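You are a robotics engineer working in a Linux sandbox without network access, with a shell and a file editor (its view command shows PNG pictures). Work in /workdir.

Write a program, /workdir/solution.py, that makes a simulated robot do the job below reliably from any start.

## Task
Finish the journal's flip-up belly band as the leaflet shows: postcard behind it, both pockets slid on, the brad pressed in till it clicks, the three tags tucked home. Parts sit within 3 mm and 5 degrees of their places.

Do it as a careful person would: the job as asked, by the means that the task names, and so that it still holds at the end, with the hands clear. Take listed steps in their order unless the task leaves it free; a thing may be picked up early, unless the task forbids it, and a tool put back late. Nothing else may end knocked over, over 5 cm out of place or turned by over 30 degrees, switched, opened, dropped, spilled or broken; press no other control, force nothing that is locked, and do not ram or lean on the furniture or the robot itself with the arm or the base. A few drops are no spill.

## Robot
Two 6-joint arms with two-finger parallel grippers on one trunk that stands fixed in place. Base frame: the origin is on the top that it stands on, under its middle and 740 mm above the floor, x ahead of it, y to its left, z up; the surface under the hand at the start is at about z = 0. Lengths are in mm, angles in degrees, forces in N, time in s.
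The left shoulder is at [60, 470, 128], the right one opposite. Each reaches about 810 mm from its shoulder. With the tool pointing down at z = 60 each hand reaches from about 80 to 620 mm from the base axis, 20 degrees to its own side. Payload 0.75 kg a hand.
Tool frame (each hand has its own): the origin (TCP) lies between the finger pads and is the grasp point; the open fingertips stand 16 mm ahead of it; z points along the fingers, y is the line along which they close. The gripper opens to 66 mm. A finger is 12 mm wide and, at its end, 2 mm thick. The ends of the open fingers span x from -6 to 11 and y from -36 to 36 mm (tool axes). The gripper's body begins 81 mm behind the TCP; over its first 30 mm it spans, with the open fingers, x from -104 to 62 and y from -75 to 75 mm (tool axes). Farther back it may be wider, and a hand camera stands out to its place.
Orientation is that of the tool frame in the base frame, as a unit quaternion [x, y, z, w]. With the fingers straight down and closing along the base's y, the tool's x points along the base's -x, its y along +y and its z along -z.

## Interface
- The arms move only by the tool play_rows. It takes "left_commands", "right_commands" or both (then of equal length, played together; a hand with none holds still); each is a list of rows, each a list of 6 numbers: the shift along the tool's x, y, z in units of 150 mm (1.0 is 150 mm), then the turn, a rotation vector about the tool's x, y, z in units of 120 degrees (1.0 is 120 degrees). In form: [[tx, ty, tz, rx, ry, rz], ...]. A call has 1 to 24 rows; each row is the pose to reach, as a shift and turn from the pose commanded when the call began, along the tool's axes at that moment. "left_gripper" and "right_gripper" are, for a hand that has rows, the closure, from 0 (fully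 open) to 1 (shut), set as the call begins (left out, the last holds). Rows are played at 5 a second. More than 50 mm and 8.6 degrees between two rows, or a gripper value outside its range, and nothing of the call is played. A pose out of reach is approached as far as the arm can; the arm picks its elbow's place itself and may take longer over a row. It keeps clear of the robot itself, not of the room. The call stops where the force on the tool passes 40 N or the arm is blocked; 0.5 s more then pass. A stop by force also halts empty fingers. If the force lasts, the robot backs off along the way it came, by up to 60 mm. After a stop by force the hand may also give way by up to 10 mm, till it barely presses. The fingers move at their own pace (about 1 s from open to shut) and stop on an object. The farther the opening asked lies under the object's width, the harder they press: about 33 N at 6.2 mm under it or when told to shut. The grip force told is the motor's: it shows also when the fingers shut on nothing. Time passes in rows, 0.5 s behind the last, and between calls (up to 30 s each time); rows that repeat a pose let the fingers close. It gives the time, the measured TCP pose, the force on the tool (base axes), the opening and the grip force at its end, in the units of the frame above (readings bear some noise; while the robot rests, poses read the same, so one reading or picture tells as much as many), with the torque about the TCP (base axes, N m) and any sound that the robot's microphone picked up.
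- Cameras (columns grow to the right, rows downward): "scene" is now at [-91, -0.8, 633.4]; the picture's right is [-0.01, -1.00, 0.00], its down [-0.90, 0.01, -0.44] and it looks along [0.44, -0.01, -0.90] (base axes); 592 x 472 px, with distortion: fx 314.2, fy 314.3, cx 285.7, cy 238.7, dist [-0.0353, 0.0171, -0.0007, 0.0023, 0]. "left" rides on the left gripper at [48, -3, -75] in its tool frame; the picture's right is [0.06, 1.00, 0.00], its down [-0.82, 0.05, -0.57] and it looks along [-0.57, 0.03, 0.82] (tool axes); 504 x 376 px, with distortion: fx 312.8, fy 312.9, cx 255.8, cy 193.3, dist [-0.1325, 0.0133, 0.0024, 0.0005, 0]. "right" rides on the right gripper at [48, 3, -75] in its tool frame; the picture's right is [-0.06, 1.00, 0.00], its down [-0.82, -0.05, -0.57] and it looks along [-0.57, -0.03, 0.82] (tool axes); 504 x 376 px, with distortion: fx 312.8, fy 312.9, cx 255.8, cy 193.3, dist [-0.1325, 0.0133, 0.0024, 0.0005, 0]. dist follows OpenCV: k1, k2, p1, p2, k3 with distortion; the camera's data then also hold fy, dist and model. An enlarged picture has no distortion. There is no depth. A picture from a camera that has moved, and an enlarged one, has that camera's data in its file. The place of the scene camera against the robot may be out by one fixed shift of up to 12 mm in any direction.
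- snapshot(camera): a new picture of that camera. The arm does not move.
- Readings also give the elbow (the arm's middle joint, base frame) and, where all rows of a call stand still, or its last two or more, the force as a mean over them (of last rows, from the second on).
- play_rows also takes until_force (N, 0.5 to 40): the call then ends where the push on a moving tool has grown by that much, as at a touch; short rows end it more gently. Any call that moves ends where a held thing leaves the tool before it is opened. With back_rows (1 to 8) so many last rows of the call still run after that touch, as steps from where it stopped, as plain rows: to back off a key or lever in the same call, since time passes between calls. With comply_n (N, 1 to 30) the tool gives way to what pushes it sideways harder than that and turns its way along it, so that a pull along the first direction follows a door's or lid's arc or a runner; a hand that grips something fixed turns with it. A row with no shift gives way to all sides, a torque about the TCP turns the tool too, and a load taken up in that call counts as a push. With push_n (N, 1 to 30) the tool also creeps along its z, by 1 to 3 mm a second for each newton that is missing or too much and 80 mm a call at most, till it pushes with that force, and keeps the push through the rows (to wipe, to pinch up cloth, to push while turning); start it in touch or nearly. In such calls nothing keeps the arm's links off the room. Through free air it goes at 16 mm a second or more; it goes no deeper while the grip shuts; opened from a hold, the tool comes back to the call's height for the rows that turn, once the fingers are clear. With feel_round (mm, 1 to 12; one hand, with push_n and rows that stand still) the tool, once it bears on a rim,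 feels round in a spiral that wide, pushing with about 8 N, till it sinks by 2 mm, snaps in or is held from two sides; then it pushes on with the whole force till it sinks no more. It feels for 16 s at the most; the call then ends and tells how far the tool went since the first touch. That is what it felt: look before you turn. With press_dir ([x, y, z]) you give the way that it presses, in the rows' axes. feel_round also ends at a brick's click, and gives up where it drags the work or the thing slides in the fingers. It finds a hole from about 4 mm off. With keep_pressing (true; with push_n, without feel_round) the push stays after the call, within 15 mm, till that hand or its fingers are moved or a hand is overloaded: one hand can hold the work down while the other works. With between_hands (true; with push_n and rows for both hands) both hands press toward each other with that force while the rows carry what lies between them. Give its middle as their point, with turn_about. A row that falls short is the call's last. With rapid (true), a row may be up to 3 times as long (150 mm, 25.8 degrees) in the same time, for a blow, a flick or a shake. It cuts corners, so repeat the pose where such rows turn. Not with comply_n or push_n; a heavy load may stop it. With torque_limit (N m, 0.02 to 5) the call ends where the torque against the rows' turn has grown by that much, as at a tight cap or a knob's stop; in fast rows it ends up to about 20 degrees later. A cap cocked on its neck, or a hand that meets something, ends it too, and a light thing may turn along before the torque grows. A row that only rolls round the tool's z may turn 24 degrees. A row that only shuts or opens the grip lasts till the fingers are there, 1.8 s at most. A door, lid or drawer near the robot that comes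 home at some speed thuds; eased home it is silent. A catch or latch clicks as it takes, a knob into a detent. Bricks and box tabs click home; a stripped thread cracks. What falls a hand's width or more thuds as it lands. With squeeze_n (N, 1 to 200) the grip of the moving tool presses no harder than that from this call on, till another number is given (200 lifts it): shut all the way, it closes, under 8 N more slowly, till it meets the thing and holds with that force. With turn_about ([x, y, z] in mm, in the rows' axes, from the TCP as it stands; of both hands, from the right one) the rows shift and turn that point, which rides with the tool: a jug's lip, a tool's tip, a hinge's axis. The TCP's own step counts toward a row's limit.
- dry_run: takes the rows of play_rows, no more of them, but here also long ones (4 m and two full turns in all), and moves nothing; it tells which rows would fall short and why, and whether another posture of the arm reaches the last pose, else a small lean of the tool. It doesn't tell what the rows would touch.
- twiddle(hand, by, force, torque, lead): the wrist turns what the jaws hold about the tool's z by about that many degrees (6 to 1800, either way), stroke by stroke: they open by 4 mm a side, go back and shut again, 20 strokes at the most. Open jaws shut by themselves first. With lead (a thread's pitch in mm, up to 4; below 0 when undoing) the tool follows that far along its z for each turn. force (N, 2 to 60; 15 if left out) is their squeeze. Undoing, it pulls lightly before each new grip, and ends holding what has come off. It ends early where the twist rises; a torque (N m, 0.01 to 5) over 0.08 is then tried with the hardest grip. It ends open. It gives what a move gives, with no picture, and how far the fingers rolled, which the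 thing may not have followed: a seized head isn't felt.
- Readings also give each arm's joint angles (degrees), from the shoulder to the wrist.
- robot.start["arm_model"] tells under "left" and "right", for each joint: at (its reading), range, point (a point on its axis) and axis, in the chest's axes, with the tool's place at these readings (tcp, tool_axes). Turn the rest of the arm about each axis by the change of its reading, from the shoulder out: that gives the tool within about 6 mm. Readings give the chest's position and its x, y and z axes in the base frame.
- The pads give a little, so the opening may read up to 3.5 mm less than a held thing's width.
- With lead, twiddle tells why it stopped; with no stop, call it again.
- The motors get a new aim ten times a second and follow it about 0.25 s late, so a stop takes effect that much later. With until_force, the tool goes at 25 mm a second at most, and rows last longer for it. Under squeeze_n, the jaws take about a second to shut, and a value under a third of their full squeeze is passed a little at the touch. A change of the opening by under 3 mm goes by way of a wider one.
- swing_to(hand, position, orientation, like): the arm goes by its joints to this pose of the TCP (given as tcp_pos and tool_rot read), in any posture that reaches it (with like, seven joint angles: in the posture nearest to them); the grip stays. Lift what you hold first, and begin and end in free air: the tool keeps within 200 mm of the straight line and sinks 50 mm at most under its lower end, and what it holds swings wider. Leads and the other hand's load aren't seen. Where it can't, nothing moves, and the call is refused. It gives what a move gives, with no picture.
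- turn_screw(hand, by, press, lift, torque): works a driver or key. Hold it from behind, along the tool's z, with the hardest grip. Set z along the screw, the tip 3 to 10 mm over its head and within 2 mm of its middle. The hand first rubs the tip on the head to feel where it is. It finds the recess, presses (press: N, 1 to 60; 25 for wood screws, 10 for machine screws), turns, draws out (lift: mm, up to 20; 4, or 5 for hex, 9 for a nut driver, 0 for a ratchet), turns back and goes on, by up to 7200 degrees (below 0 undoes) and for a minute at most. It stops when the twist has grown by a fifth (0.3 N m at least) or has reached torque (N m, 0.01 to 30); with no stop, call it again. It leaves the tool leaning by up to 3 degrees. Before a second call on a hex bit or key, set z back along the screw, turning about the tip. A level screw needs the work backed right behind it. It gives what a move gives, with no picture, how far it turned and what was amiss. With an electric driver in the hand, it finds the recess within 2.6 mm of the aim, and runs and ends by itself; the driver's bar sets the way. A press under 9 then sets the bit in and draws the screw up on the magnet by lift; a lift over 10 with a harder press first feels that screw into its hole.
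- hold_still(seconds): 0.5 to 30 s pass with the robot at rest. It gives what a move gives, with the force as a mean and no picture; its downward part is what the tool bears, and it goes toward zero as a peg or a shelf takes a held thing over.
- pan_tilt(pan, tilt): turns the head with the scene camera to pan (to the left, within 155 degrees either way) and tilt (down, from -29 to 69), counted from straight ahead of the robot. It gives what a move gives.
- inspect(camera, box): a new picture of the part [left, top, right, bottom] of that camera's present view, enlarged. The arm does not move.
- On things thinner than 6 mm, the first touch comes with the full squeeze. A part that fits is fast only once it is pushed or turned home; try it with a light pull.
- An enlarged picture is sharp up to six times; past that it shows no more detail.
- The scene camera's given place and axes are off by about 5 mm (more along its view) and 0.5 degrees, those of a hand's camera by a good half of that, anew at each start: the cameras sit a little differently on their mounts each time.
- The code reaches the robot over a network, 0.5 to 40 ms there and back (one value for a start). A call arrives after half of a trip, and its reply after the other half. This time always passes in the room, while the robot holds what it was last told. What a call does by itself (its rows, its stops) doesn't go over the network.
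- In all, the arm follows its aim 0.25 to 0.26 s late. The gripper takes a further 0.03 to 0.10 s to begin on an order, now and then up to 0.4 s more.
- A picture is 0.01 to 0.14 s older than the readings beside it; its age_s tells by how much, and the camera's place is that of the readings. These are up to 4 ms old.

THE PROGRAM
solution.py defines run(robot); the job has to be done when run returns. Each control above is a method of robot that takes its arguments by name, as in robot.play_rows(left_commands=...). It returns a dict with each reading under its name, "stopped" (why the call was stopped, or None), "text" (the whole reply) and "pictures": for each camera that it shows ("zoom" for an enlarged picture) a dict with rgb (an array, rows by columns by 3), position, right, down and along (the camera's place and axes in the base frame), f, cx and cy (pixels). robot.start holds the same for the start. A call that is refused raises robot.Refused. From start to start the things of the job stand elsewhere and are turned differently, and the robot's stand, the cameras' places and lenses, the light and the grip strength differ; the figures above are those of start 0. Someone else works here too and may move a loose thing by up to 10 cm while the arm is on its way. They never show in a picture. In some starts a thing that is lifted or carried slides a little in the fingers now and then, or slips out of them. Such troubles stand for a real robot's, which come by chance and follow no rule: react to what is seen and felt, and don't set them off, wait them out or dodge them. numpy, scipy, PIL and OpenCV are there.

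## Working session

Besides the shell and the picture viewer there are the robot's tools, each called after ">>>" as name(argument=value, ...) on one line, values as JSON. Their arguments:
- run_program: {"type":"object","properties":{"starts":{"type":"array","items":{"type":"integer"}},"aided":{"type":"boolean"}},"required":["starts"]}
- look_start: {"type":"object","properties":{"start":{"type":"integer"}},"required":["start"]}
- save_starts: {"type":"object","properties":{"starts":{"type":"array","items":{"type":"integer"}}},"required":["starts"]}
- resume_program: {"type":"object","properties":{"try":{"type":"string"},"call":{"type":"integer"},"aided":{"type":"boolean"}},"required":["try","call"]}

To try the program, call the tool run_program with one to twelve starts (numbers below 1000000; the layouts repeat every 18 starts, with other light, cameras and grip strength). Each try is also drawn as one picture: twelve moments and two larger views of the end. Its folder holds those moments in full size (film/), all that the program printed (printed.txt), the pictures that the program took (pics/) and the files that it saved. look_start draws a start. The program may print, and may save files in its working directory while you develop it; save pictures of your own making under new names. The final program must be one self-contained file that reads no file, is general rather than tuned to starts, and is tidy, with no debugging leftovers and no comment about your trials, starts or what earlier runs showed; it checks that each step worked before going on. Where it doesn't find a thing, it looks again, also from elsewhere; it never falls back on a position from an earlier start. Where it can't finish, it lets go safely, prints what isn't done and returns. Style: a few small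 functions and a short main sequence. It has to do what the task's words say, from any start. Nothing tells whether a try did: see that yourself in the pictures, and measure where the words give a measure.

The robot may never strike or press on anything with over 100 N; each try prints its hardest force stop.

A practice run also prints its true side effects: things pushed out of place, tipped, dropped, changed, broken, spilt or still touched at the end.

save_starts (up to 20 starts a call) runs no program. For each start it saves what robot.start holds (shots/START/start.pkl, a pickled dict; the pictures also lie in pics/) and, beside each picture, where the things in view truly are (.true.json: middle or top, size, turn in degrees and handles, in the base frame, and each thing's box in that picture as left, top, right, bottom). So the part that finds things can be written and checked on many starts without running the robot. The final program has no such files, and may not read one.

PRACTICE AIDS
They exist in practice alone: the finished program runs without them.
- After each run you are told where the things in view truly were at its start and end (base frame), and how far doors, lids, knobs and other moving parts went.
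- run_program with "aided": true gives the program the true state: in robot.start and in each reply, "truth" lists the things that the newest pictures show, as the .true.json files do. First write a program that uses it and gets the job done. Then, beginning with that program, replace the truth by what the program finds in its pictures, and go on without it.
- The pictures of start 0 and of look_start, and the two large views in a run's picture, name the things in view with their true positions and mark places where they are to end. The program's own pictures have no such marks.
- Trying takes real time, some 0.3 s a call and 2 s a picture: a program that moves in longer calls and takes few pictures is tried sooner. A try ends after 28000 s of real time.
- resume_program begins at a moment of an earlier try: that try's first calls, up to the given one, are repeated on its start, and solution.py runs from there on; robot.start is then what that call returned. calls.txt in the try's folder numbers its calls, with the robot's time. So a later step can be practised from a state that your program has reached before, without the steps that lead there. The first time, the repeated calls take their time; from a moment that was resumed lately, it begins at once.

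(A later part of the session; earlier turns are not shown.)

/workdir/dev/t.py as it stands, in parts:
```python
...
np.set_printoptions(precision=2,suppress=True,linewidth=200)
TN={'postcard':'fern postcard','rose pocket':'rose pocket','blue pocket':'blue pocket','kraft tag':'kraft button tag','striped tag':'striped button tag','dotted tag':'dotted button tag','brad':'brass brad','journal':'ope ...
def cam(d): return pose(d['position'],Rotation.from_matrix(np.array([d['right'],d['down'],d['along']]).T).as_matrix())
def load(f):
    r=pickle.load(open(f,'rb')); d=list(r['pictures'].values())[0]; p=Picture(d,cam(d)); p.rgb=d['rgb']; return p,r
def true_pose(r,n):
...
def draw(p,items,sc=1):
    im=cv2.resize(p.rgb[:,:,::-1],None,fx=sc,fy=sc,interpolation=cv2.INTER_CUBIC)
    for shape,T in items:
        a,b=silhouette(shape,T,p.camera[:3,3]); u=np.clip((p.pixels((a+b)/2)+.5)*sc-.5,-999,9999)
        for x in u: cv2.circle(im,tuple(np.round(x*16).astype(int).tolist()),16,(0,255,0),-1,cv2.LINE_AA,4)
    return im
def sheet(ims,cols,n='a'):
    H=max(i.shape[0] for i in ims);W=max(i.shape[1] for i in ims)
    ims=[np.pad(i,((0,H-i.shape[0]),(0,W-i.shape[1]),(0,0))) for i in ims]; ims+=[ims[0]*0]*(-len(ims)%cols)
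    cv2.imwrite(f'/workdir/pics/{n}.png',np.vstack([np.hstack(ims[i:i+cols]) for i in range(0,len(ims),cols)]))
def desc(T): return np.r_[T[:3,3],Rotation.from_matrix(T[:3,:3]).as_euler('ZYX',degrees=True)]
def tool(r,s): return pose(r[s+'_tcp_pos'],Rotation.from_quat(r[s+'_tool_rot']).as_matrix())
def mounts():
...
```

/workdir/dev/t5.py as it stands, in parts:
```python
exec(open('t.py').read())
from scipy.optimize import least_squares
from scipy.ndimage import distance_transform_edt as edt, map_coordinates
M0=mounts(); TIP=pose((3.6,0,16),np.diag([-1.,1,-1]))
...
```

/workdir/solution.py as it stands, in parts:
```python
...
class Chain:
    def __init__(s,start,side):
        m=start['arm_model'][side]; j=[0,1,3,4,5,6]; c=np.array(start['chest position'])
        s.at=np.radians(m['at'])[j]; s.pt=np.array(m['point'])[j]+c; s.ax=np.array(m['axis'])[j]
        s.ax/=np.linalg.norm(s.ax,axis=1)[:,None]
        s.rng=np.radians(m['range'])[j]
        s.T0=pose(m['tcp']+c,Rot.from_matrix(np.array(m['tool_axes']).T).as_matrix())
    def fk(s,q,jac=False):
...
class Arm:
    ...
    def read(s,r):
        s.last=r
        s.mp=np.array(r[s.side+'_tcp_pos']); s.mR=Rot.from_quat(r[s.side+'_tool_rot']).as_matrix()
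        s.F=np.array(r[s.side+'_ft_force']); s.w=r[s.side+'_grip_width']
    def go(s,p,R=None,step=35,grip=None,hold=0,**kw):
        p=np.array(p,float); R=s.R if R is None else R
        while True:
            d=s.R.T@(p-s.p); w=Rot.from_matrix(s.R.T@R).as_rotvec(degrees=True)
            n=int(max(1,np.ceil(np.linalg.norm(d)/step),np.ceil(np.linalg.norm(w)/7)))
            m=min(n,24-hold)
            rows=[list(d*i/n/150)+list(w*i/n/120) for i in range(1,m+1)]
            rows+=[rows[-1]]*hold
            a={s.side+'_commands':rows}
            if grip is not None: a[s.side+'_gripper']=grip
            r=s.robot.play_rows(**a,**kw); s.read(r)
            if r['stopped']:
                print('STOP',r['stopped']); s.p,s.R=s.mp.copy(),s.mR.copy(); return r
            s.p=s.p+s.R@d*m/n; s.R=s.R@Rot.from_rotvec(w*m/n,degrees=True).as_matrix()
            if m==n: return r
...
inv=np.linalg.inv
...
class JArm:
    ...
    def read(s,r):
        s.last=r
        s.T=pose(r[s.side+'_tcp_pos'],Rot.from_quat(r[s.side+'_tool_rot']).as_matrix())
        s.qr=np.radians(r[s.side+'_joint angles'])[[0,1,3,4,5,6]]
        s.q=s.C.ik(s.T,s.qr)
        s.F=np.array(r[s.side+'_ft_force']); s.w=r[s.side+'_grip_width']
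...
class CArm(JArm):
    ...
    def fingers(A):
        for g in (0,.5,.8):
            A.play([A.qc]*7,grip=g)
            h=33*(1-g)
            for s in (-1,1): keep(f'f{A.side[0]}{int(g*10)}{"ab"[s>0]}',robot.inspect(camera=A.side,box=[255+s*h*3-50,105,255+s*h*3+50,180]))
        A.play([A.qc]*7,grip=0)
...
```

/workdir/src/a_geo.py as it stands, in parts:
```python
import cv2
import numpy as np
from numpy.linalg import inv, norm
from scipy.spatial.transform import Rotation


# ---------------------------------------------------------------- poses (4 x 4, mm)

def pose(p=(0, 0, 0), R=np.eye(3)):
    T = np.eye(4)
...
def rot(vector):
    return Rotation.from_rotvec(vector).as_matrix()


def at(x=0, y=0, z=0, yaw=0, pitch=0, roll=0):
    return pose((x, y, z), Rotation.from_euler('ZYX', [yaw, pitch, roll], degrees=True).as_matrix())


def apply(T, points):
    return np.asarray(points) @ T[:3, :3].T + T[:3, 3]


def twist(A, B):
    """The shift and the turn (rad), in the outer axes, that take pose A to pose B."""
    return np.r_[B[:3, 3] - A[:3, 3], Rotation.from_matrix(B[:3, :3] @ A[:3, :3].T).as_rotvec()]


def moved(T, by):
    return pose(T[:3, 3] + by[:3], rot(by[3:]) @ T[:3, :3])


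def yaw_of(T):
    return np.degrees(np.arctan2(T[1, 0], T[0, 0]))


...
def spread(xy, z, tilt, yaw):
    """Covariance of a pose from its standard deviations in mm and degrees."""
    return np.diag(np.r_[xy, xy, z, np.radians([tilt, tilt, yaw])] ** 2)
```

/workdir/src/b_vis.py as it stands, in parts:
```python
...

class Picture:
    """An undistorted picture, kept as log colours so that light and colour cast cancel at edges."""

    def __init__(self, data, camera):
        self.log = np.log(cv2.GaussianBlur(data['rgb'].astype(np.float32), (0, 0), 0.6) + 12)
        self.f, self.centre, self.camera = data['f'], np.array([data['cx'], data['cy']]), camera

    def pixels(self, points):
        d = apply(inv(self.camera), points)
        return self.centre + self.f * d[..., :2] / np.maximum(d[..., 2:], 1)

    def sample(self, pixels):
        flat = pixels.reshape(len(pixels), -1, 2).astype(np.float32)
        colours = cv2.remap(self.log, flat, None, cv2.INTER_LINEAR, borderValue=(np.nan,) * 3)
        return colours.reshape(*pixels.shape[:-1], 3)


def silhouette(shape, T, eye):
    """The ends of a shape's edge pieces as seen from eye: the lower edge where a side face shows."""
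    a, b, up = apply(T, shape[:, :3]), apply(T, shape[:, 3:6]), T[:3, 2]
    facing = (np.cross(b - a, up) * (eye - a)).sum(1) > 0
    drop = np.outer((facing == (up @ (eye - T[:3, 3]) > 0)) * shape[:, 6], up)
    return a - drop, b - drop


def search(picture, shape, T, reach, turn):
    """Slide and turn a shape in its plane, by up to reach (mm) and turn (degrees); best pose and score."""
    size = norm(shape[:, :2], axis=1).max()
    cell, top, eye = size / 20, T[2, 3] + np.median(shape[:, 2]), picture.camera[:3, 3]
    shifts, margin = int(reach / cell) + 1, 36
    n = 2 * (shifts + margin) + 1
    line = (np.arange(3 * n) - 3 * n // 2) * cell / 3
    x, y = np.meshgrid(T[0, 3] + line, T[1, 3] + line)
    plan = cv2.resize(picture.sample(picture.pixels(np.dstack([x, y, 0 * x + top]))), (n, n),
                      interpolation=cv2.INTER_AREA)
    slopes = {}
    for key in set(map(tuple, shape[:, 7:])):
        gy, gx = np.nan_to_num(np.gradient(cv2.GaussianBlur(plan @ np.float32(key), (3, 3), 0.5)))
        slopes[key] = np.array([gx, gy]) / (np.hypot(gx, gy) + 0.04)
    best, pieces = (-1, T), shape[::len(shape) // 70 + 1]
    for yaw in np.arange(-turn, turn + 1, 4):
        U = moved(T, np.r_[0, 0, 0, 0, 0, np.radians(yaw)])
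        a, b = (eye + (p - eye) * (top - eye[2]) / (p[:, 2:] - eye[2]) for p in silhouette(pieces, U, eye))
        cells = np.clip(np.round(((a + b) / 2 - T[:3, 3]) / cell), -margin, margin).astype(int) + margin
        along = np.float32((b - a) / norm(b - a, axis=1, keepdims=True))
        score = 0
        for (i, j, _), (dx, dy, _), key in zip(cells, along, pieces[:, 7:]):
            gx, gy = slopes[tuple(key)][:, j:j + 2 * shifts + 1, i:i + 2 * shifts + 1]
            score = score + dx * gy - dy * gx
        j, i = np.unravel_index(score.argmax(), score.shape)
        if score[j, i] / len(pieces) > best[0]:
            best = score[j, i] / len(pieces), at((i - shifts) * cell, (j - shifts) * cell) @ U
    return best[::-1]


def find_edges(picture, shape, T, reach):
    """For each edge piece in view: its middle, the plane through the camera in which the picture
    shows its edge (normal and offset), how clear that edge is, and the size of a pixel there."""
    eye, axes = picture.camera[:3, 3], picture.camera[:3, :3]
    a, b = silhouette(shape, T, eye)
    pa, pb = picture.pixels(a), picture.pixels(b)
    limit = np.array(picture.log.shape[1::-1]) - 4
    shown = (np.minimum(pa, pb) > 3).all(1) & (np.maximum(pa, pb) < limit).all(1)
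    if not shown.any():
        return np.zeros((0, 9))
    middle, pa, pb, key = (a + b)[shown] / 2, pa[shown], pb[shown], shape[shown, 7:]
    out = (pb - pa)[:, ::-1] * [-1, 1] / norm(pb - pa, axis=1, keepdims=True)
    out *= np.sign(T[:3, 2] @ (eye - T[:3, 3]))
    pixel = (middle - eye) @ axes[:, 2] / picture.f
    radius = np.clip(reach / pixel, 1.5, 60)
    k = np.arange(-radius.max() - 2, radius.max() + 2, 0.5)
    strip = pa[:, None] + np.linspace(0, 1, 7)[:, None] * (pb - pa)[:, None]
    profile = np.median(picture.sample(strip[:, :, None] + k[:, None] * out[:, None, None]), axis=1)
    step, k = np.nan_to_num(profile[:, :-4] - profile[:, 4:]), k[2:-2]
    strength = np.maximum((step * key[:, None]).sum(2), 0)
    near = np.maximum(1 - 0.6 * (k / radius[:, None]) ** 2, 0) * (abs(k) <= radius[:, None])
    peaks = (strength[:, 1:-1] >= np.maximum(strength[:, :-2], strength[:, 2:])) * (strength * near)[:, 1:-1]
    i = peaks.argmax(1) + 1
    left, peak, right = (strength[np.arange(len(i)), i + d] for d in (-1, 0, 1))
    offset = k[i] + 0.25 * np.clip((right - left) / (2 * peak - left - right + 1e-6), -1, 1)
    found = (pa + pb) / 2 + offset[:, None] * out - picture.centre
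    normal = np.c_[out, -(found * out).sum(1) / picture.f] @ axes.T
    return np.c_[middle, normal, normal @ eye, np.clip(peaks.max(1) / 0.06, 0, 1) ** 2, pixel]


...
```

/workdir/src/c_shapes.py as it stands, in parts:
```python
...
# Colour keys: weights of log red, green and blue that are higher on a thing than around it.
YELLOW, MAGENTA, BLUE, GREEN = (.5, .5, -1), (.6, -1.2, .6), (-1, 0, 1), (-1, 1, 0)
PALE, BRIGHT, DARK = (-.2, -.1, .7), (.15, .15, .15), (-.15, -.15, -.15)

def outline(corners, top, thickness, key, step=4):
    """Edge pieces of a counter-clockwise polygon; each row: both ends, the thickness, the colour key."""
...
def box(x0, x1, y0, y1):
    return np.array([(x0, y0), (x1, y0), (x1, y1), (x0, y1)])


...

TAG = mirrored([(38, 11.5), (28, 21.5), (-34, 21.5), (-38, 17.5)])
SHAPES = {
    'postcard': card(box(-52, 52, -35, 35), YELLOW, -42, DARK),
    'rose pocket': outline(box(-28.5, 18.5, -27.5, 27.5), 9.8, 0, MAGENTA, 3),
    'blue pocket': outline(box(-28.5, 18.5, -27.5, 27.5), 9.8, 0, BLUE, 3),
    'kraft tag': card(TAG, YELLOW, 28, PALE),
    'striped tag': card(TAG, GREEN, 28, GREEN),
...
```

View /workdir/pics/a.png

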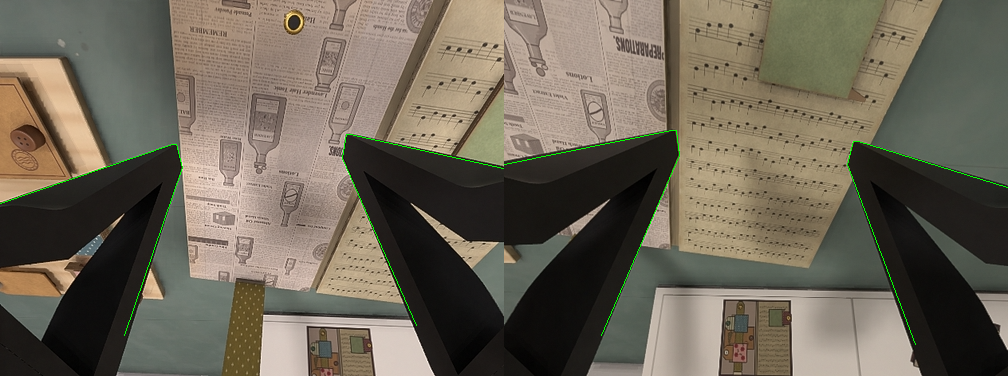

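```bash
cd /workdir/src; python - <<'E'
s=open('a_geo.py').read()
s=s.replace("import cv2\n","import copy\n\nimport cv2\n").replace("from scipy.spatial","from scipy.optimize import least_squares\nfrom scipy.spatial").replace("import Rotation\n","import Rotation\n\n\nclass Trouble(Exception):\n    \"\"\"A step has not worked; the message says how.\"\"\"\n")
open('a_geo.py','w').write(s)
s=open('b_vis.py').read()
s=s.replace('''class Picture:''','''class Camera:
    """One of the robot's cameras."""

    def __init__(self, robot, name):
        self.robot, self.name, self.lens = robot, name, robot.start['pictures'][name]

    def picture(self, place, points, margin):
        """An enlarged picture of these points and a margin (mm) round them, the camera being at place."""
        d = apply(inv(place), np.atleast_2d(points))
        d[:, 2] = np.maximum(d[:, 2], 30)
        rays = np.clip(d[:, :2] / d[:, 2:], -1, 1)
        pixels = self.lens['f'] * rays * (1 + self.lens['dist'][0] * (rays ** 2).sum(1, keepdims=True))
        size = np.array(self.lens['rgb'].shape[1::-1])
        pad = self.lens['f'] * margin / np.median(d[:, 2])
        low, high = (np.clip(p + [self.lens['cx'], self.lens['cy']], 0, size)
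                     for p in (pixels.min(0) - pad, pixels.max(0) + pad))
        half = size / 2 * np.clip(((high - low) / size).max(), 1 / 6, 1)
        middle = np.clip((low + high) / 2, half, size - half)
        reply = self.robot.inspect(camera=self.name, box=np.r_[middle - half, middle + half].tolist())
        return Picture(reply['pictures']['zoom'], place)


def camera_place(data):
    return pose(data['position'], Rotation.from_matrix(np.c_[data['right'], data['down'], data['along']]).as_matrix())


class Picture:''')
s=s.replace('''        return colours.reshape(*pixels.shape[:-1], 3)
''','''        return colours.reshape(*pixels.shape[:-1], 3)

    def without(self, *bodies):
        """The same picture with the convex hulls of these sets of points blanked."""
        other = copy.copy(self)
        other.log = self.log.copy()
        for points in bodies:
            hull = cv2.convexHull(np.int32(np.clip(self.pixels(points), -9999, 9999)))
            cv2.fillConvexPoly(other.log, hull, (np.nan,) * 3)
            cv2.polylines(other.log, [hull], True, (np.nan,) * 3, 4)
        return other
''')
s=s.replace('''    limit = np.array(picture.log.shape[1::-1]) - 4
    shown = (np.minimum(pa, pb) > 3).all(1) & (np.maximum(pa, pb) < limit).all(1)
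''','''    shown = np.isfinite(picture.sample(np.stack([pa, pb], axis=1))).all((1, 2))
''')
s=s.replace('''    cell, top, eye = size / 20, T[2, 3] + np.median(shape[:, 2]), picture.camera[:3, 3]
    shifts, margin = int(reach / cell) + 1, 36''','''    cell, top, eye = max(size / 20, reach / 200), T[2, 3] + np.median(shape[:, 2]), picture.camera[:3, 3]
    shifts, margin = int(reach / cell) + 1, int((size + 20) / cell)''')
open('b_vis.py','w').write(s)
s=open('c_shapes.py').read()
s=s.replace("(.6, -1.2, .6)","(.5, -1.2, .7)")
s=s.replace('''TAG = mirrored''','''def pocket(key):
    body, lip = outline(box(-29, 19, -28, 28), 9.8, 9.8, KRAFT), outline(box(19, 29, -28, 28), 5.7, 5.7, KRAFT)
    walls = np.vstack([body, lip])
    return np.vstack([outline(box(-28.5, 18.5, -27.5, 27.5), 9.8, 0, key, 3),
                      walls[(walls[:, 0] != 19) | (walls[:, 3] != 19)]])


def fingertips(half_opening):
    """The outline of both fingertips in the hand's frame, as the hand's camera sees them."""
    one = np.array([(-6.9, 5.8, 10), (-4.9, 1.6, 0), (-4.9, -0.2, 0), (5.1, -0.2, 0), (7.9, 0.6, 10)])
    rows = []
    for corners in (one + (0, half_opening, 0), ((one + (0, half_opening, 0)) * (1, -1, 1))[::-1]):
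        for a, b in zip(corners, corners[1:]):
            cuts = np.linspace(a, b, 5)
            rows += [np.r_[p, q, 0, DARK] for p, q in zip(cuts, cuts[1:])]
    return np.array(rows)


def body(shape, T):
    """Points whose hull is about the space that a shape takes up."""
    return apply(T, np.vstack([shape[:, :3], shape[:, :3] - shape[:, 6:7] * (0, 0, 1)]))


FINGER = np.array([(-5, 0, 0), (5, 0, 0), (-5, 2, 0), (-20, 33, 75), (26, 5, 75), (26, 60, 60)])
TAG = mirrored''')
s=s.replace("outline(box(-28.5, 18.5, -27.5, 27.5), 9.8, 0, MAGENTA, 3),\n    'blue","pocket(MAGENTA),\n    'blue").replace("outline(box(-28.5, 18.5, -27.5, 27.5), 9.8, 0, BLUE, 3)","pocket(BLUE)")
s=s.replace("PALE, BRIGHT, DARK = ","KRAFT, PALE, BRIGHT, DARK = (.4, .3, -1), ")
open('c_shapes.py','w').write(s)
E
cat > d_arm.py <<'E'


# ---------------------------------------------------------------- an arm

# The hand's frame in the tool's: between the fingertips, z up the fingers, the camera on its -x side.
TIP = pose((3.6, 0, 16), np.diag([-1., 1, -1]))
JOINTS = [0, 1, 3, 4, 5, 6]


class Arm:
    """An arm with its hand camera. Its soft joints are led through their friction and steered by the
    readings; the readings' own errors (offset, shift) and the camera's place (eye) are calibrated."""

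    def __init__(self, robot, side):
        self.robot, self.side, self.camera = robot, side, Camera(robot, side)
        model, chest = robot.start['arm_model'][side], np.array(robot.start['chest position'])
        self.zero, self.range = np.radians(model['at'])[JOINTS], np.radians(model['range'])[JOINTS]
        self.points, self.axes = np.array(model['point'])[JOINTS] + chest, np.array(model['axis'])[JOINTS]
        self.home = pose(model['tcp'] + chest, Rotation.from_matrix(np.transpose(model['tool_axes'])).as_matrix())
        self.offset, self.shift, self.bias = np.zeros(6), np.zeros(3), np.zeros(6)
        self.read(robot.start)
        self.aim = self.q
        self.eye = inv(self.chain(self.q)[0] @ TIP) @ camera_place(robot.start['pictures'][side])

    def chain(self, q):
        """The tool's pose and Jacobian at joint angles q."""
        T, axes, points = np.eye(4), [], []
        for axis, point, angle in zip(self.axes, self.points, q - self.zero):
            axes.append(T[:3, :3] @ axis)
            points.append(apply(T, point))
            R = rot(axis / norm(axis) * angle)
            T = T @ pose(point - R @ point, R)
        T = T @ self.home
        return T, np.vstack([np.cross(axes, T[:3, 3] - points).T, np.transpose(axes)])

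    def read(self, reply):
        q = np.radians(reply[self.side + '_joint angles'])[JOINTS]
        T, J = self.chain(q)
        miss = reply[self.side + '_tcp_pos'] - T[:3, 3]
        self.q = q + J[:3].T @ np.linalg.solve(J[:3] @ J[:3].T + 2e4 * np.eye(3), miss)
        self.opening = reply[self.side + '_grip_width']

    @property
    def hand(self):
        return pose(self.shift) @ self.chain(self.q + self.offset)[0] @ TIP

    def angles(self, hand, q=None):
        """The joint readings at which the hand has this pose, or None if it is out of reach."""
        goal = pose(-self.shift) @ hand @ inv(TIP)
        if q is None:
            bearing = np.arctan2(*(goal[:2, 3] - self.points[0, :2])[::-1])
            roll = (bearing - np.radians(yaw_of(hand)) + np.pi) % (2 * np.pi) - np.pi
            q = np.array([self.q[0], 0.3, 1.6, 0, 1.2, roll])
        for _ in range(40):
            T, J = self.chain(q + self.offset)
            change = np.linalg.solve(J, twist(T, goal))
            q = q + change / max(1, abs(change).max() / 0.3)
            if abs(change).max() < 1e-6:
                inside = (q > self.range[:, 0] + 0.04).all() and (q < self.range[:, 1] - 0.04).all()
                return q if inside and q[2] > np.radians(30) else None
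        return None

    def lead(self, goal, q):
        """The command that takes the joints from q to goal against sag and friction."""
        far = (norm(self.chain(goal)[0][:2, 3] - self.points[0, :2]) - 320) / 170
        sag = np.radians([0, -0.2 - 0.65 * far, 0, 0, 0, 0])
        friction = np.radians([0.13, 0.8 + 0.25 * far, 0.33, 0.12, 0.12, 0.15])
        return goal + sag + self.bias + friction * np.clip((goal - q) / np.radians(0.1), -1, 1)

    def play(self, commands, **options):
        for first in range(0, len(commands), 24):
            start = inv(self.chain(self.aim)[0])
            rows = [twist(np.eye(4), start @ self.chain(q)[0]) / np.repeat([150, np.radians(120)], 3)
                    for q in commands[first:first + 24]]
            reply = self.robot.play_rows(**{self.side + '_commands': np.array(rows).tolist()}, **options)
            self.read(reply)
            self.aim = commands[first:first + 24][-1]
            if reply['stopped']:
                self.aim, self.bias = self.q, np.zeros(6)
                raise Trouble(f"the {self.side} arm was stopped: {reply['stopped']}")
        return reply

    def path(self, goal, stride, turn):
        """Joint angles along the straight way to a hand pose."""
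        start, path = self.hand, [self.q]
        way = twist(start, goal)
        n = int(max(norm(way[:3]) / stride, np.degrees(norm(way[3:])) / turn)) + 1
        for i in range(1, n + 1):
            path.append(self.angles(moved(start, way * i / n), path[-1]))
            if path[-1] is None:
                raise Trouble(f'the {self.side} hand cannot reach {goal[:3, 3].round()}')
        return path

    def move(self, goal, stride=22):
        """Go straight through free air."""
        path = self.path(goal, stride, 5)
        commands = [self.lead(q, before) for before, q in zip(path, path[1:])]
        self.play(commands + commands[-1:])

    def step(self, q):
        self.play([self.lead(q, self.q)] * 2)
        self.bias = np.clip(self.bias + 0.4 * np.clip(q - self.q, -0.004, 0.004), -0.03, 0.03)

    def glide(self, goal, stride=5, within=0.4, patience=12):
        """Go straight in short, checked steps, then settle till the hand is within so many mm."""
        path = self.path(goal, stride, 2)
        for q in path[1:]:
            self.step(q)
        for _ in range(patience):
            if norm(twist(self.hand, goal) * [0.7, 0.7, 1, 30, 30, 30]) < within:
                break
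            self.step(path[-1])

    def rest(self):
        """Take the lead out of the command, so that the joints stop creeping."""
        self.play([self.lead(self.q, self.q)])

    def grip(self, opening, squeeze=200):
        """Set the opening (mm); 0 shuts the fingers with that squeeze (N)."""
        self.play([self.lead(self.q, self.q)] * 7, squeeze_n=squeeze, **{self.side + '_gripper': 1 - opening / 66})

    def picture(self, points, margin):
        """A picture of these points from the hand's camera, with the fingers blanked."""
        hand, finger = self.hand, FINGER + (0, self.opening / 2, 0)
        picture = self.camera.picture(hand @ self.eye, points, margin)
        return picture.without(apply(hand, finger), apply(hand, finger * (1, -1, 1)))
E
cat > e_task.py <<'E'


# ---------------------------------------------------------------- finding things

PAGE = 24
CRUISE = 75
PARKED = {'left': at(190, 400, 250, yaw=-30), 'right': at(190, -430, 250, yaw=30)}


def level(T):
    return at(*T[:3, 3], yaw_of(T))


def raised(T, by):
    return at(z=by) @ T


class Desk:
    """The robot and what it knows of where things are."""

    def __init__(self, robot):
        self.robot, self.scene = robot, Camera(robot, 'scene')
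        self.left, self.right = Arm(robot, 'left'), Arm(robot, 'right')
        self.where = {}
        self.outlook = None
        self.fixtures = SHAPES['journal']

    def shape(self, name):
        return self.fixtures if name == 'journal' else SHAPES[name]


def survey(desk, name):
    """Find a thing with the scene camera: near its last place first, then all over the table."""
    shape, height = desk.shape(name), {'journal': 0, 'brad': 10}.get(name, 15)
    areas = [(at(270, 70 if name == 'journal' else -200, height), 170), (at(270, -20, height), 380)]
    for middle, reach in areas:
        wide = desk.scene.picture(desk.outlook, middle[:3, 3], reach * 0.8 + norm(shape[:, :2], axis=1).max())
        T, _ = search(wide, shape, middle, reach, 0 if name == 'brad' else 180)
        close = desk.scene.picture(desk.outlook, body(shape, T), 30)
        doubt = spread(5, 15, 1, 3) if name == 'journal' else spread(4, 0.5, 0.3, 3)
        T, support, _ = fit([close], shape, T, doubt, 9 if name == 'journal' else 4)
        if support > 0.55:
            desk.where[name] = T
            return T
    raise Trouble(f'the {name} is not to be seen')


def observe(desk, arm, name, hiding=(), near=None, loose=1):
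    """Measure a thing with a hand's camera and return its pose."""
    shape, T = desk.shape(name), desk.where[name]
    picture = arm.picture(body(shape, T) if near is None else near, 12 * loose).without(*hiding)
    found, support, _ = fit([picture], shape, T, spread(2 * loose, 2 * loose, 1, 2), 3 * loose)
    if support < 0.5:
        picture = arm.picture(body(shape, T), 50).without(*hiding)
        found, _ = search(picture, shape, T, 50, 12)
        found, support, _ = fit([picture], shape, found, spread(4, 8, 2, 3), 6)
    if support < 0.45:
        raise Trouble(f'the {name} is not where it was')
    desk.where[name] = found
    return found


def calibrate_eye(arm):
    """Find where the camera sits on the hand, from the open fingertips."""
    tips, hand = fingertips(33), arm.hand
    pictures = [arm.camera.picture(hand @ arm.eye, apply(hand, (0, y, 3)), 16) for y in (-33, 33)]
    T = hand
    for reach in (6, 1.5):
        T, support, _ = fit(pictures, tips, T, spread(3, 3, 0.01, 0.01), reach)
    if support < 0.5:
        raise Trouble(f'the {arm.side} camera does not show the fingertips')
    arm.eye = inv(T) @ hand @ arm.eye


def sight_journal(desk, arm):
    """The hand's true pose, from a view of the whole journal; the hand may lean some degrees off."""
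    J, hand = desk.where['journal'], arm.hand
    picture, best = arm.picture(body(desk.fixtures, J), 60), (0, None)
    for lean in [(0, 0)] + [(4 * np.cos(a), 4 * np.sin(a)) for a in np.arange(6) * np.pi / 3]:
        guess = moved(hand, np.radians([0, 0, 0, *lean, 0]))
        picture.camera = guess @ arm.eye
        T, _ = search(picture, desk.fixtures, J, 45, 8)
        T, _, _ = fit([picture], desk.fixtures, T, spread(8, 10, 4, 3), 12)
        T, support, _ = fit([picture], desk.fixtures, T, spread(3, 5, 2, 2), 2)
        best = max(best, (support, J @ inv(T) @ guess), key=lambda x: x[0])
        if support > 0.75:
            break
    return best[1] if best[0] > 0.6 else None


def calibrate(desk, arm):
    """Find the errors of an arm's joint readings, from views of the journal."""
    side, sights = (1 if arm.side == 'right' else -1), []
    for u, v, z, yaw, pitch in [(60, -70, 150, 45, 0), (90, -30, 110, 90, -15), (60, -100, 90, 0, 0)]:
        goal = desk.where['journal'] @ at(side * u, v, z, 90 + side * yaw, pitch)
        if arm.angles(goal) is None:
            continue
        arm.move(goal)
        arm.glide(goal, within=2, patience=3)
        if not sights:
            calibrate_eye(arm)
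        true = sight_journal(desk, arm)
        if true is None:
            continue
        sights.append((arm.q, true))

        def misses(x):
            off = [twist(pose(x[6:]) @ arm.chain(q + x[:6])[0] @ TIP, T) for q, T in sights]
            return np.r_[(off / np.repeat([0.6, 0.003], 3)).ravel(),
                         x / np.r_[np.radians([0.7, 0.6, 0.7, 2.3, 2, 2.6]), 8, 8, 3]]
        x = least_squares(misses, np.zeros(9), loss='soft_l1').x
        arm.offset, arm.shift = x[:6], x[6:]
    if not sights:
        raise Trouble(f'the {arm.side} camera does not show the journal')


def park(arm):
    if arm.hand[2, 3] < CRUISE:
        arm.move(raised(arm.hand, CRUISE - arm.hand[2, 3]))
    arm.move(PARKED[arm.side])


def get_ready(desk):
    """Lift both hands clear, level the scene camera on the journal, and calibrate both arms."""
    for arm in (desk.left, desk.right):
        arm.move(raised(arm.hand, max(0, 275 - arm.hand[2, 3])))
        park(arm)
    desk.robot.pan_tilt(pan=0, tilt=58)
    desk.outlook = camera_place(desk.robot.snapshot(camera='scene')['pictures']['scene'])
    J = survey(desk, 'journal')
    desk.where['journal'] = at(*J[:2, 3], 0, yaw_of(J))
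    desk.outlook = desk.where['journal'] @ inv(J) @ desk.outlook
    for arm in (desk.left, desk.right):
        calibrate(desk, arm)
        park(arm)


# ---------------------------------------------------------------- handling

def hop(arm, goal, height=CRUISE):
    """Rise, cross over and come down to goal."""
    height = max(height, goal[2, 3])
    if arm.hand[2, 3] < height - 5:
        arm.move(raised(arm.hand, height - arm.hand[2, 3]))
    arm.move(raised(goal, height - goal[2, 3]))
    if height > goal[2, 3] + 1:
        arm.move(goal)


class Hold:
    """A part in a hand."""

    def __init__(self, desk, arm, name, inhand):
        self.desk, self.arm, self.name, self.inhand = desk, arm, name, inhand

    @property
    def pose(self):
        return self.arm.hand @ self.inhand

    def hand_for(self, goal):
        return goal @ inv(self.inhand)

    def body(self):
        return body(SHAPES[self.name], self.pose)

    def check(self):
        """Measure how the part sits in the fingers."""
        picture = self.arm.picture(self.body(), 6)
        T, support, _ = fit([picture], SHAPES[self.name], self.pose, spread(1.5, 1.5, 2, 2), 3)
        if support < 0.4 or self.arm.opening < 8:
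            raise Trouble(f'the {self.name} is not in the fingers as it should be')
        self.inhand = inv(self.arm.hand) @ T

    def sight(self, name, near=None):
        """Measure another thing past the held part."""
        return observe(self.desk, self.arm, name, [self.body()], near)


def pick(desk, arm, name, grasp, squeeze, opening=66):
    """Take a part with the hand at grasp (in the part's frame) and lift it."""
    hop(arm, raised(level(desk.where[name]) @ grasp, 50))
    arm.grip(66)
    arm.move(raised(level(observe(desk, arm, name, loose=2)) @ grasp, 22))
    arm.glide(raised(desk.where[name] @ grasp, 14), within=1)
    goal = observe(desk, arm, name) @ grasp
    arm.glide(raised(goal, 2), within=0.8)
    arm.glide(goal)
    hold = Hold(desk, arm, name, inv(arm.hand) @ desk.where[name])
    arm.grip(0, squeeze)
    arm.glide(raised(arm.hand, 12), within=3)
    hold.check()
    return hold


def lay_postcard(desk):
    arm, place = desk.right, at(60, 5, PAGE)
    survey(desk, 'postcard')
    hold = pick(desk, arm, 'postcard', at(-42, 0, 4, 180, -15), 15)
    hop(arm, hold.hand_for(raised(desk.where['journal'] @ place, 25)))
    for height, within in ((5, 1), (2, 0.5), (-0.3, 0.5)):
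        hold.check()
        arm.glide(hold.hand_for(raised(hold.sight('journal') @ place, height)), within=within, patience=6)
    desk.where['postcard'] = hold.pose
    arm.grip(40)
    arm.glide(raised(arm.hand, 12), within=3)
    arm.move(raised(arm.hand, 50))
    print('postcard', desc(inv(observe(desk, arm, 'journal')) @ observe(desk, arm, 'postcard')))


def fold_band(desk):
    arm = desk.right
    J = desk.where['journal']

    def on_arc(angle):
        return J @ at(60, 106 - 185 * np.cos(np.radians(angle)), 28 + 185 * np.sin(np.radians(angle)), 150, -30)
    arm.move(J @ at(170, 0, 200, 150, -30))
    arm.grip(0)
    arm.move(J @ at(170, 165, 205, 150, -30))
    for angle in range(110, 45, -10):
        arm.move(on_arc(angle), stride=10)
    arm.move(raised(arm.hand, 20))


def run(robot):
    desk = Desk(robot)
    get_ready(desk)
    lay_postcard(desk)
    fold_band(desk)
    park(desk.right)
    survey(desk, 'journal')
E
cat > z_debug.py <<'E'


# ======== debug layer (development only)
import pickle, time as _time, sys as _sys
np.set_printoptions(precision=2, suppress=True, linewidth=200)
_log = open('log.txt', 'w'); _n = [0]; _calls = [0]; _t0 = _time.time(); _truth = {}
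def desc(T): return np.r_[T[:3, 3], Rotation.from_matrix(T[:3, :3]).as_euler('ZYX', degrees=True)]
def log(*a): print(f'[{_calls[0]} {_time.time() - _t0:.0f}s]', *a, file=_log, flush=True)
_print = print
def print(*a, **k):
    _print(*a, **k)
    if 'file' not in k: log('PRINT', *a)
_pinit = Picture.__init__
def _pi(self, data, camera):
    _pinit(self, data, camera); _n[0] += 1; self.n = _n[0]; self.rgb = data['rgb']
Picture.__init__ = _pi
_fit = fit; _fits = []
def fit(pictures, shape, T, doubt, reach):
    out = _fit(pictures, shape, T, doubt, reach)
    f = _sys._getframe(1); name = f.f_locals.get('name') or getattr(f.f_locals.get('self'), 'name', '')
    d = twist(T, out[0]); sd = np.sqrt(np.diag(out[2])); k = len(_fits)
    log(f'fit{k} pic{pictures[0].n} {f.f_code.co_name} {name} sup {out[1]:.2f} at', desc(out[0]).round(1), 'd', np.r_[d[:3], np.degrees(d[3:])].round(1))
    _fits.append(0)
    pickle.dump(dict(pics=[dict(rgb=p.rgb, f=p.f, cx=p.centre[0], cy=p.centre[1], camera=p.camera, mask=np.packbits(np.isnan(p.log[..., 0]))) for p in pictures], shape=shape, T0=T, T=out[0], sup=out[1], doubt=doubt, reach=reach, name=name, by=f.f_code.co_name), open(f'fit{k}.pkl', 'wb'))
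    return out
class _Spy:
    def __init__(s, robot): s._r = robot; s.start = robot.start; s.Refused = robot.Refused
    def __getattr__(s, n):
        def call(**k):
            r = getattr(s._r, n)(**k); _calls[0] += 1
            head = r['text'].split('time:')[0].strip() if n == 'play_rows' else ''
            known = ('time', 'left', 'right', 'chest', 'head', 'stopped', 'text', 'truth', 'pictures')
            extra = {a: b for a, b in r.items() if not a.startswith(known)} if n == 'play_rows' else {}
            if head or extra: log('NOTE', head[:300], extra)
            for t in r.get('truth', []):
                v = (t['centre'], t.get('yaw'), t.get('tilt'), t.get('now'))
                if _truth.get(t['name']) != v and n != 'play_rows':
                    if t['name'] in _truth and t['name'] != getattr(s, 'quiet', ''): log('   true', t['name'], *[x for x in v if x is not None])
                    _truth[t['name']] = v
            return r
        return call
_run = run
def run(robot): _run(_Spy(robot)); log('end')
E
cat > ../build.sh <<'E'
#!/bin/bash
cd /workdir/src; if [ "$1" = final ]; then cat [a-y]_*.py > ../solution.py; else cat [a-y]_*.py z_debug.py $1 > ../solution.py; fi; python -m py_compile ../solution.py
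E
chmod +x ../build.sh; ../build.sh
cat > ../dev/show.py <<'E'
# show.py run scale cols fit numbers...
exec(open('/workdir/dev/t.py').read())
def loadfit(run,k):
    d=pickle.load(open(glob.glob(f'/workdir/runs/{run}*')[0]+f'/fit{k}.pkl','rb')); ps=[]
    for x in d['pics']:
        p=Picture(x,x['camera']); p.rgb=x['rgb']; m=np.unpackbits(x['mask'])[:p.log.size//3].reshape(p.log.shape[:2])>0; p.log[m]=np.nan; p.m=m; ps.append(p)
    return d,ps
if __name__=='__main__':
    ims=[]; sc=float(sys.argv[2])
    for k in sys.argv[4:]:
        d,ps=loadfit(sys.argv[1],k.rstrip('n'))
        for p in ps:
            p.rgb=p.rgb.copy(); p.rgb[p.m,2]=np.minimum(p.rgb[p.m,2].astype(int)+40,255)
            im=draw(p,[] if k[-1]=='n' else [(d['shape'],d['T'])],sc); cv2.putText(im,f"{k} {d['name']} {d['sup']:.2f}",(3,14),0,.5,(0,255,255),1); ims.append(im)
    sheet(ims,int(sys.argv[3]))
E
```

```text
(no output)
```

>>> run_program(starts=[0], aided=true)

```text
start 0: the program crashed; ended at 0 s after 0 calls; force stops 0; side effects: none; picture: runs/018_start0/film.png
truly, at the start (base frame, mm): open journal middle [281.0, 88.0, 14.0], turned -102.0 degrees; fern postcard middle [219.0, -160.0, 20.0], turned -95.0 degrees; rose pocket middle [383.0, -143.0, 20.0], turned -95.0 degrees; blue pocket middle [303.0, -136.0, 20.0], turned -95.0 degrees; kraft button tag middle [388.0, -249.0, 20.0], turned -95.0 degrees; striped button tag middle [330.0, -244.0, 20.0], turned -95.0 degrees; dotted button tag middle [273.0, -239.0, 20.0], turned -95.0 degrees; brass brad middle [200.0, -258.0, 20.0], turned -95.0 degrees; belly band middle [382.0, 5.0, 132.0], turned to 97.0 degrees (shut 0.0, open 150.0); belly band leaflet middle [571.0, 194.0, 133.0],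 turned -93.0 degrees; ephemera board middle [298.0, -196.0, 10.0], turned -95.0 degrees
truly, at the end (base frame, mm): open journal middle [281.0, 88.0, 14.0], turned -102.0 degrees; fern postcard middle [219.0, -160.0, 20.0], turned -95.0 degrees; rose pocket middle [383.0, -143.0, 20.0], turned -95.0 degrees; blue pocket middle [303.0, -136.0, 20.0], turned -95.0 degrees; kraft button tag middle [388.0, -249.0, 20.0], turned -95.0 degrees; striped button tag middle [330.0, -244.0, 20.0], turned -95.0 degrees; dotted button tag middle [273.0, -239.0, 20.0], turned -95.0 degrees; brass brad middle [200.0, -258.0, 20.0], turned -95.0 degrees; belly band middle [382.0, 5.0, 132.0], turned to 97.0 degrees (shut 0.0, open 150.0); belly band leaflet middle [571.0, 194.0, 133.0], turned -93.0 degrees; ephemera board middle [298.0, -196.0, 10.0], turned -95.0 degrees
truly, parts that move: belly band turns from 0 (shut) to 150 (open) degrees: 97 at the start, 97 to 97 on the way, 97 at the end
Traceback (most recent call last):
  File "solution.py", line 672, in run
    def run(robot): _run(_Spy(robot)); log('end')
                    ~~~~^^^^^^^^^^^^^
  File "solution.py", line 625, in run
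    get_ready(desk)
    ~~~~~~~~~^^^^^^
  File "solution.py", line 525, in get_ready
    arm.move(raised(arm.hand, max(0, 275 - arm.hand[2, 3])))
    ~~~~~~~~^^^^^^^^^^^^^^^^^^^^^^^^^^^^^^^^^^^^^^^^^^^^^^^^
  File "solution.py", line 369, in move
    path = self.path(goal, stride, 5)
  File "solution.py", line 364, in path
    raise Trouble(f'the {self.side} hand cannot reach {goal[:3, 3].round()}')
<run_path>.Trouble: the left hand cannot reach [343.  75. 275.]
```

```bash
cd /workdir; cat runs/018*/log.txt | cut -c1-190
```

```text
(no output)
```

```bash
cd /workdir/dev; python - <<'E'
exec(open('t.py').read())
import json
for s in range(18):
    st=pickle.load(open(f'../shots/{s}/start.pkl','rb')); t={x['name']:x for x in json.load(open(f'../shots/{s}/pics/000_scene.true.json'))['things']}
    b=t['belly band']; top=np.array(b['pivot'])+2.08*(np.array(b['centre'])-b['pivot'])
    print(s,np.round(st['left_tcp_pos']),round(yaw_of(tool(st,'left')@at(pitch=180))),st['left_joint angles'][3],np.round(st['right_tcp_pos']),round(yaw_of(tool(st,'right')@at(pitch=180))),'band top',top.round(),'leaf',t['belly band leaflet']['centre'],t['open journal']['centre'][:2],t['open journal']['yaw'])
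print(st['arm_model']['left']['range'])
E
```

```text
0 [346.  75. 241.] 0 43.7 [ 304. -288.  339.] 0 band top [395.   2. 244.] leaf [571.0, 194.0, 133.0] [281.0, 88.0] -102.0
1 [351.  48. 216.] 0 37.3 [ 306. -285.  286.] 0 band top [374.   4. 244.] leaf [507.0, 172.0, 133.0] [245.0, 65.0] -91.0
2 [290.   4. 215.] 0 32.3 [ 304. -327.  251.] 0 band top [322. -18. 244.] leaf [522.0, 237.0, 133.0] [214.0, 77.0] -106.0
3 [351.  46. 215.] 0 36.1 [ 284. -213.  296.] 0 band top [409.  31. 244.] leaf [554.0, 190.0, 133.0] [274.0, 80.0] -85.0
4 [353.  34. 215.] 0 25.7 [ 286. -306.  310.] 0 band top [375.  18. 244.] leaf [501.0, 211.0, 133.0] [248.0, 86.0] -93.0
5 [289.  22. 216.] 0 42.9 [ 356. -332.  276.] 0 band top [340.   4. 244.] leaf [502.0, 242.0, 133.0] [219.0, 80.0] -98.0
6 [289.  18. 216.] 0 41.5 [ 308. -282.  247.] 0 band top [363.  -8. 244.] leaf [498.0, 220.0, 133.0] [245.0, 72.0] -99.0
7 [290.   9. 215.] 0 35.3 [ 314. -353.  277.] 0 band top [349.  -0. 244.] leaf [504.0, 215.0, 133.0] [223.0, 71.0] -95.0
8 [290.   3. 215.] 0 31.0 [ 295. -296.  324.] 0 band top [390. 104. 244.] leaf [525.0, 260.0, 133.0] [247.0, 94.0] -61.0
9 [289.  26. 215.] 0 45.6 [ 307. -285.  314.] 0 band top [358. -16. 244.] leaf [519.0, 190.0, 133.0] [237.0, 58.0] -97.0
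10 [288.  29. 215.] 0 47.2 [ 314. -277.  306.] 0 band top [338.   1. 244.] leaf [500.0, 240.0, 133.0] [217.0, 77.0] -98.0
11 [290.  -4. 215.] 0 23.7 [ 325. -264.  298.] 0 band top [368.   7. 244.] leaf [519.0, 227.0, 133.0] [234.0, 56.0] -85.0
12 [288.  35. 258.] 0 34.1 [ 344. -310.  258.] 0 band top [411.   9. 244.] leaf [537.0, 211.0, 133.0] [284.0, 76.0] -93.0
13 [350.  55. 215.] 0 41.5 [ 338. -347.  290.] 0 band top [359.  51. 244.] leaf [514.0, 176.0, 133.0] [221.0, 95.0] -82.0
14 [289.  21. 216.] 0 43.2 [ 439. -413.  240.] 0 band top [333.   9. 244.] leaf [503.0, 237.0, 133.0] [219.0, 95.0] -102.0
15 [347.  72. 216.] 0 50.3 [ 334. -315.  286.] 0 band top [416.  60. 244.] leaf [559.0, 196.0, 133.0] [277.0, 91.0] -78.0
16 [350.  54. 214.] 0 40.8 [ 422. -411.  265.] 0 band top [336. -16. 244.] leaf [514.0, 260.0, 133.0] [225.0, 76.0] -106.0
17 [352.  40. 216.] 0 31.2 [ 391. -381.  257.] 0 band top [409.  30. 244.] leaf [574.0, 213.0, 133.0] [273.0, 76.0] -84.0
[[-175.0, 175.0], [-104.0, 70.0], [0.0, 0.0], [2.0, 178.0], [-175.0, 175.0], [-105.0, 126.0], [-175.0, 175.0]]
```

```bash
cd /workdir/src; python - <<'E'
s=open('d_arm.py').read()
s=s.replace("q[2] > np.radians(30)","q[2] > np.radians(22)")
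open('d_arm.py','w').write(s)
s=open('e_task.py').read()
s=s.replace("arm.move(raised(arm.hand, max(0, 275 - arm.hand[2, 3])))","arm.move(at(-90) @ arm.hand)")
open('e_task.py','w').write(s)
E
../build.sh
```

```text
(no output)
```

>>> run_program(starts=[0], aided=true)

```text
start 0: the program ran to its end; ended at 138 s after 115 calls; force stops 0; side effects: none; picture: runs/019_start0/film.png
truly, at the start (base frame, mm): open journal middle [281.0, 88.0, 14.0], turned -102.0 degrees; fern postcard middle [219.0, -160.0, 20.0], turned -95.0 degrees; rose pocket middle [383.0, -143.0, 20.0], turned -95.0 degrees; blue pocket middle [303.0, -136.0, 20.0], turned -95.0 degrees; kraft button tag middle [388.0, -249.0, 20.0], turned -95.0 degrees; striped button tag middle [330.0, -244.0, 20.0], turned -95.0 degrees; dotted button tag middle [273.0, -239.0, 20.0], turned -95.0 degrees; brass brad middle [200.0, -258.0, 20.0], turned -95.0 degrees; belly band middle [382.0, 5.0, 132.0], turned to 97.0 degrees (shut 0.0, open 150.0); belly band leaflet middle [571.0, 194.0, 133.0], turned -93.0 degrees; ephemera board middle [298.0, -196.0, 10.0], turned -95.0 degrees
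truly, at the end (base frame, mm): open journal middle [281.0, 88.0, 14.0], turned -102.0 degrees; fern postcard middle [272.0, 29.0, 27.0], turned -102.0 degrees; rose pocket middle [383.0, -143.0, 20.0], turned -95.0 degrees; blue pocket middle [303.0, -136.0, 20.0], turned -95.0 degrees; kraft button tag middle [388.0, -249.0, 20.0], turned -95.0 degrees; striped button tag middle [330.0, -244.0, 20.0], turned -95.0 degrees; dotted button tag middle [273.0, -239.0, 20.0], turned -96.0 degrees; brass brad middle [200.0, -258.0, 20.0], turned -95.0 degrees; pink toddler t-shirt middle [338.0, 555.0, 23.0]; ephemera board middle [298.0, -196.0, 10.0], turned -95.0 degrees; belly band middle [267.0, 30.0, 28.0], turned to -0.0 degrees (shut 0.0, open 150.0)
truly, parts that move: belly band turns from 0 (shut) to 150 (open) degrees: 97 at the start, -0 to 97 on the way, -0 at the end
postcard [59.73  3.96 23.67 -0.31 -0.28  0.01]
```

```bash
cd /workdir; cat runs/019*/log.txt | cut -c1-190
```

```text
[8 17s] fit0 pic2 survey journal sup 0.94 at [ 275.3   84.6   12.9 -101.9   -0.3   -0.3] d [-11.   -1.7  12.9  -0.3   0.3   2.1]
[13 24s] fit1 pic3 calibrate_eye  sup 0.72 at [220.9 158.7 153.  -56.7  -0.2  -0. ] d [ 2.4 -0.7  1.6  0.  -0.  -0. ]
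[13 24s] fit2 pic3 calibrate_eye  sup 0.75 at [220.9 158.7 152.9 -56.7  -0.2  -0. ] d [ 0. -0. -0.  0. -0. -0.]
[14 24s] fit3 pic5 sight_journal  sup 0.82 at [274.1  78.5   0.4 -98.   -3.   -0.7] d [-1.3 -6.1  0.4 -2.8  1.1 -0.1]
[14 25s] fit4 pic5 sight_journal  sup 0.82 at [274.1  78.5   0.4 -98.   -3.   -0.7] d [-0.  0.  0.  0.  0.  0.]
[18 31s] fit5 pic6 sight_journal  sup 0.86 at [ 277.9   83.7    0.8 -101.6   -0.4    0.8] d [-5.6 -0.9  0.8 -0.6 -0.7  0.3]
[18 31s] fit6 pic6 sight_journal  sup 0.86 at [ 277.9   83.7    0.8 -101.6   -0.4    0.8] d [-0. -0.  0. -0. -0.  0.]
[21 38s] fit7 pic7 sight_journal  sup 0.88 at [ 274.6   85.4   -1.4 -101.8    0.3   -0.5] d [-0.8  0.8 -1.4  0.4  0.4  0.1]
[21 38s] fit8 pic7 sight_journal  sup 0.88 at [ 274.6   85.4   -1.4 -101.8    0.4   -0.5] d [ 0. -0. -0.  0.  0.  0.]
[29 54s] fit9 pic8 calibrate_eye  sup 0.75 at [195.1  43.7 144.   33.3   0.1  -0.3] d [ 0.   2.6 -3.8 -0.  -0.   0. ]
[29 54s] fit10 pic8 calibrate_eye  sup 0.75 at [195.1  43.7 144.   33.3   0.1  -0.3] d [ 0.  0. -0. -0. -0.  0.]
[30 54s] fit11 pic10 sight_journal  sup 0.95 at [264.7 107.6   1.5 -99.8   2.9  -3. ] d [-2.5 -1.4  1.5  3.3  2.5 -1.8]
[30 54s] fit12 pic10 sight_journal  sup 0.96 at [264.7 107.6   1.5 -99.8   2.9  -3. ] d [-0.  0.  0. -0. -0.  0.]
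[33 60s] fit13 pic11 sight_journal  sup 0.92 at [ 275.1   83.5   -0.2 -101.9    0.2    0.3] d [-0.3 -1.1 -0.2  0.1 -0.4 -0.1]
[33 60s] fit14 pic11 sight_journal  sup 0.92 at [ 275.1   83.5   -0.2 -101.9    0.2    0.3] d [-0.  0.  0.  0.  0.  0.]
[36 68s] fit15 pic12 sight_journal  sup 0.95 at [ 274.5   85.8    0.7 -101.9    0.4   -0.3] d [-0.8  1.2  0.7  0.5  0.3  0. ]
[36 68s] fit16 pic12 sight_journal  sup 0.95 at [ 274.5   85.8    0.7 -101.9    0.4   -0.3] d [-0.  0.  0.  0.  0.  0.]
[39 76s] fit17 pic14 survey postcard sup 0.84 at [ 216.7 -163.7   13.9  -94.9   -0.6   -2. ] d [ 3.1 -1.3 -1.1 -0.4  2.1  1.1]
[43 85s] fit18 pic15 observe postcard sup 0.94 at [ 213.8 -163.2   15.2  -94.7    0.3    0.3] d [-2.9  0.5  1.3  0.7 -2.4  0.2]
[48 90s] fit19 pic16 observe postcard sup 0.93 at [ 213.3 -162.9   15.   -94.8    0.6    0.4] d [-0.5  0.3 -0.2  0.3 -0.2 -0.1]
[70 123s]    true fern postcard [220.0, -159.0, 31.0] -92.0 0
[70 123s]    true dotted button tag [273.0, -239.0, 20.0] -96.0 0
[70 123s] fit20 pic17 check postcard sup 0.89 at [ 213.7 -162.6   29.   -93.7   -2.9    0.7] d [ 1.4  1.3  2.9 -3.3 -0.4  1.5]
[74 132s]    true fern postcard [272.0, 29.0, 52.0] -100.0 3
[74 132s] fit21 pic18 check postcard sup 0.93 at [ 267.    25.4   48.3 -100.1    2.6   -0.3] d [ 1.2  0.2 -2.4  2.7 -0.5  1.5]
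[75 133s] fit22 pic19 observe journal sup 0.97 at [ 275.4   84.3   -0.6 -101.9    0.     0.3] d [ 0.1 -0.3 -0.6 -0.1 -0.3 -0. ]
[81 141s]    true fern postcard [273.0, 28.0, 32.0] -102.0 0
[81 141s] fit23 pic20 check postcard sup 0.93 at [ 267.9   24.5   28.3 -101.6    0.1   -0.1] d [ 0.2  0.2 -0.1  0.2  0.3  0.1]
[82 142s] fit24 pic21 observe journal sup 0.86 at [ 274.8   84.4   -0.4 -102.1   -0.     0.4] d [-0.6  0.1  0.2 -0.  -0.1 -0.2]
[86 147s]    true fern postcard [273.0, 28.0, 29.0] -102.0 1
[86 147s] fit25 pic22 check postcard sup 0.95 at [ 267.6   24.6   25.6 -102.    -0.2    1. ] d [-0.1  0.1 -0.1 -0.1 -0.5 -0. ]
[87 147s]    true fern postcard [272.0, 28.0, 29.0] -102.0 1
[87 147s] fit26 pic23 observe journal sup 0.76 at [ 275.2   85.    -0.9 -102.5    0.1    0.8] d [ 0.4  0.6 -0.5  0.  -0.4 -0.4]
[100 165s]    true fern postcard [272.0, 29.0, 27.0] -102.0 0
[100 165s] fit27 pic24 observe journal sup 0.96 at [ 276.2   84.    -0.2 -101.9   -0.1    0.3] d [ 1.  -0.9  0.7 -0.1  0.5  0.5]
[101 166s] fit28 pic25 observe postcard sup 0.97 at [ 267.6   24.8   23.5 -102.3   -0.3    0.3] d [ 0.8 -0.7 -0.3 -0.4  0.5  0.2]
[101 166s] PRINT postcard [59.73  3.96 23.67 -0.31 -0.28  0.01]
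[114 197s]    true belly band [267.0, 30.0, 28.0] -0.0
[115 199s] fit29 pic27 survey journal sup 0.92 at [ 275.3   84.6    0.  -101.9    0.     0. ] d [-2.8 -1.7  0.   0.  -0.   2.1]
[115 199s] end
```

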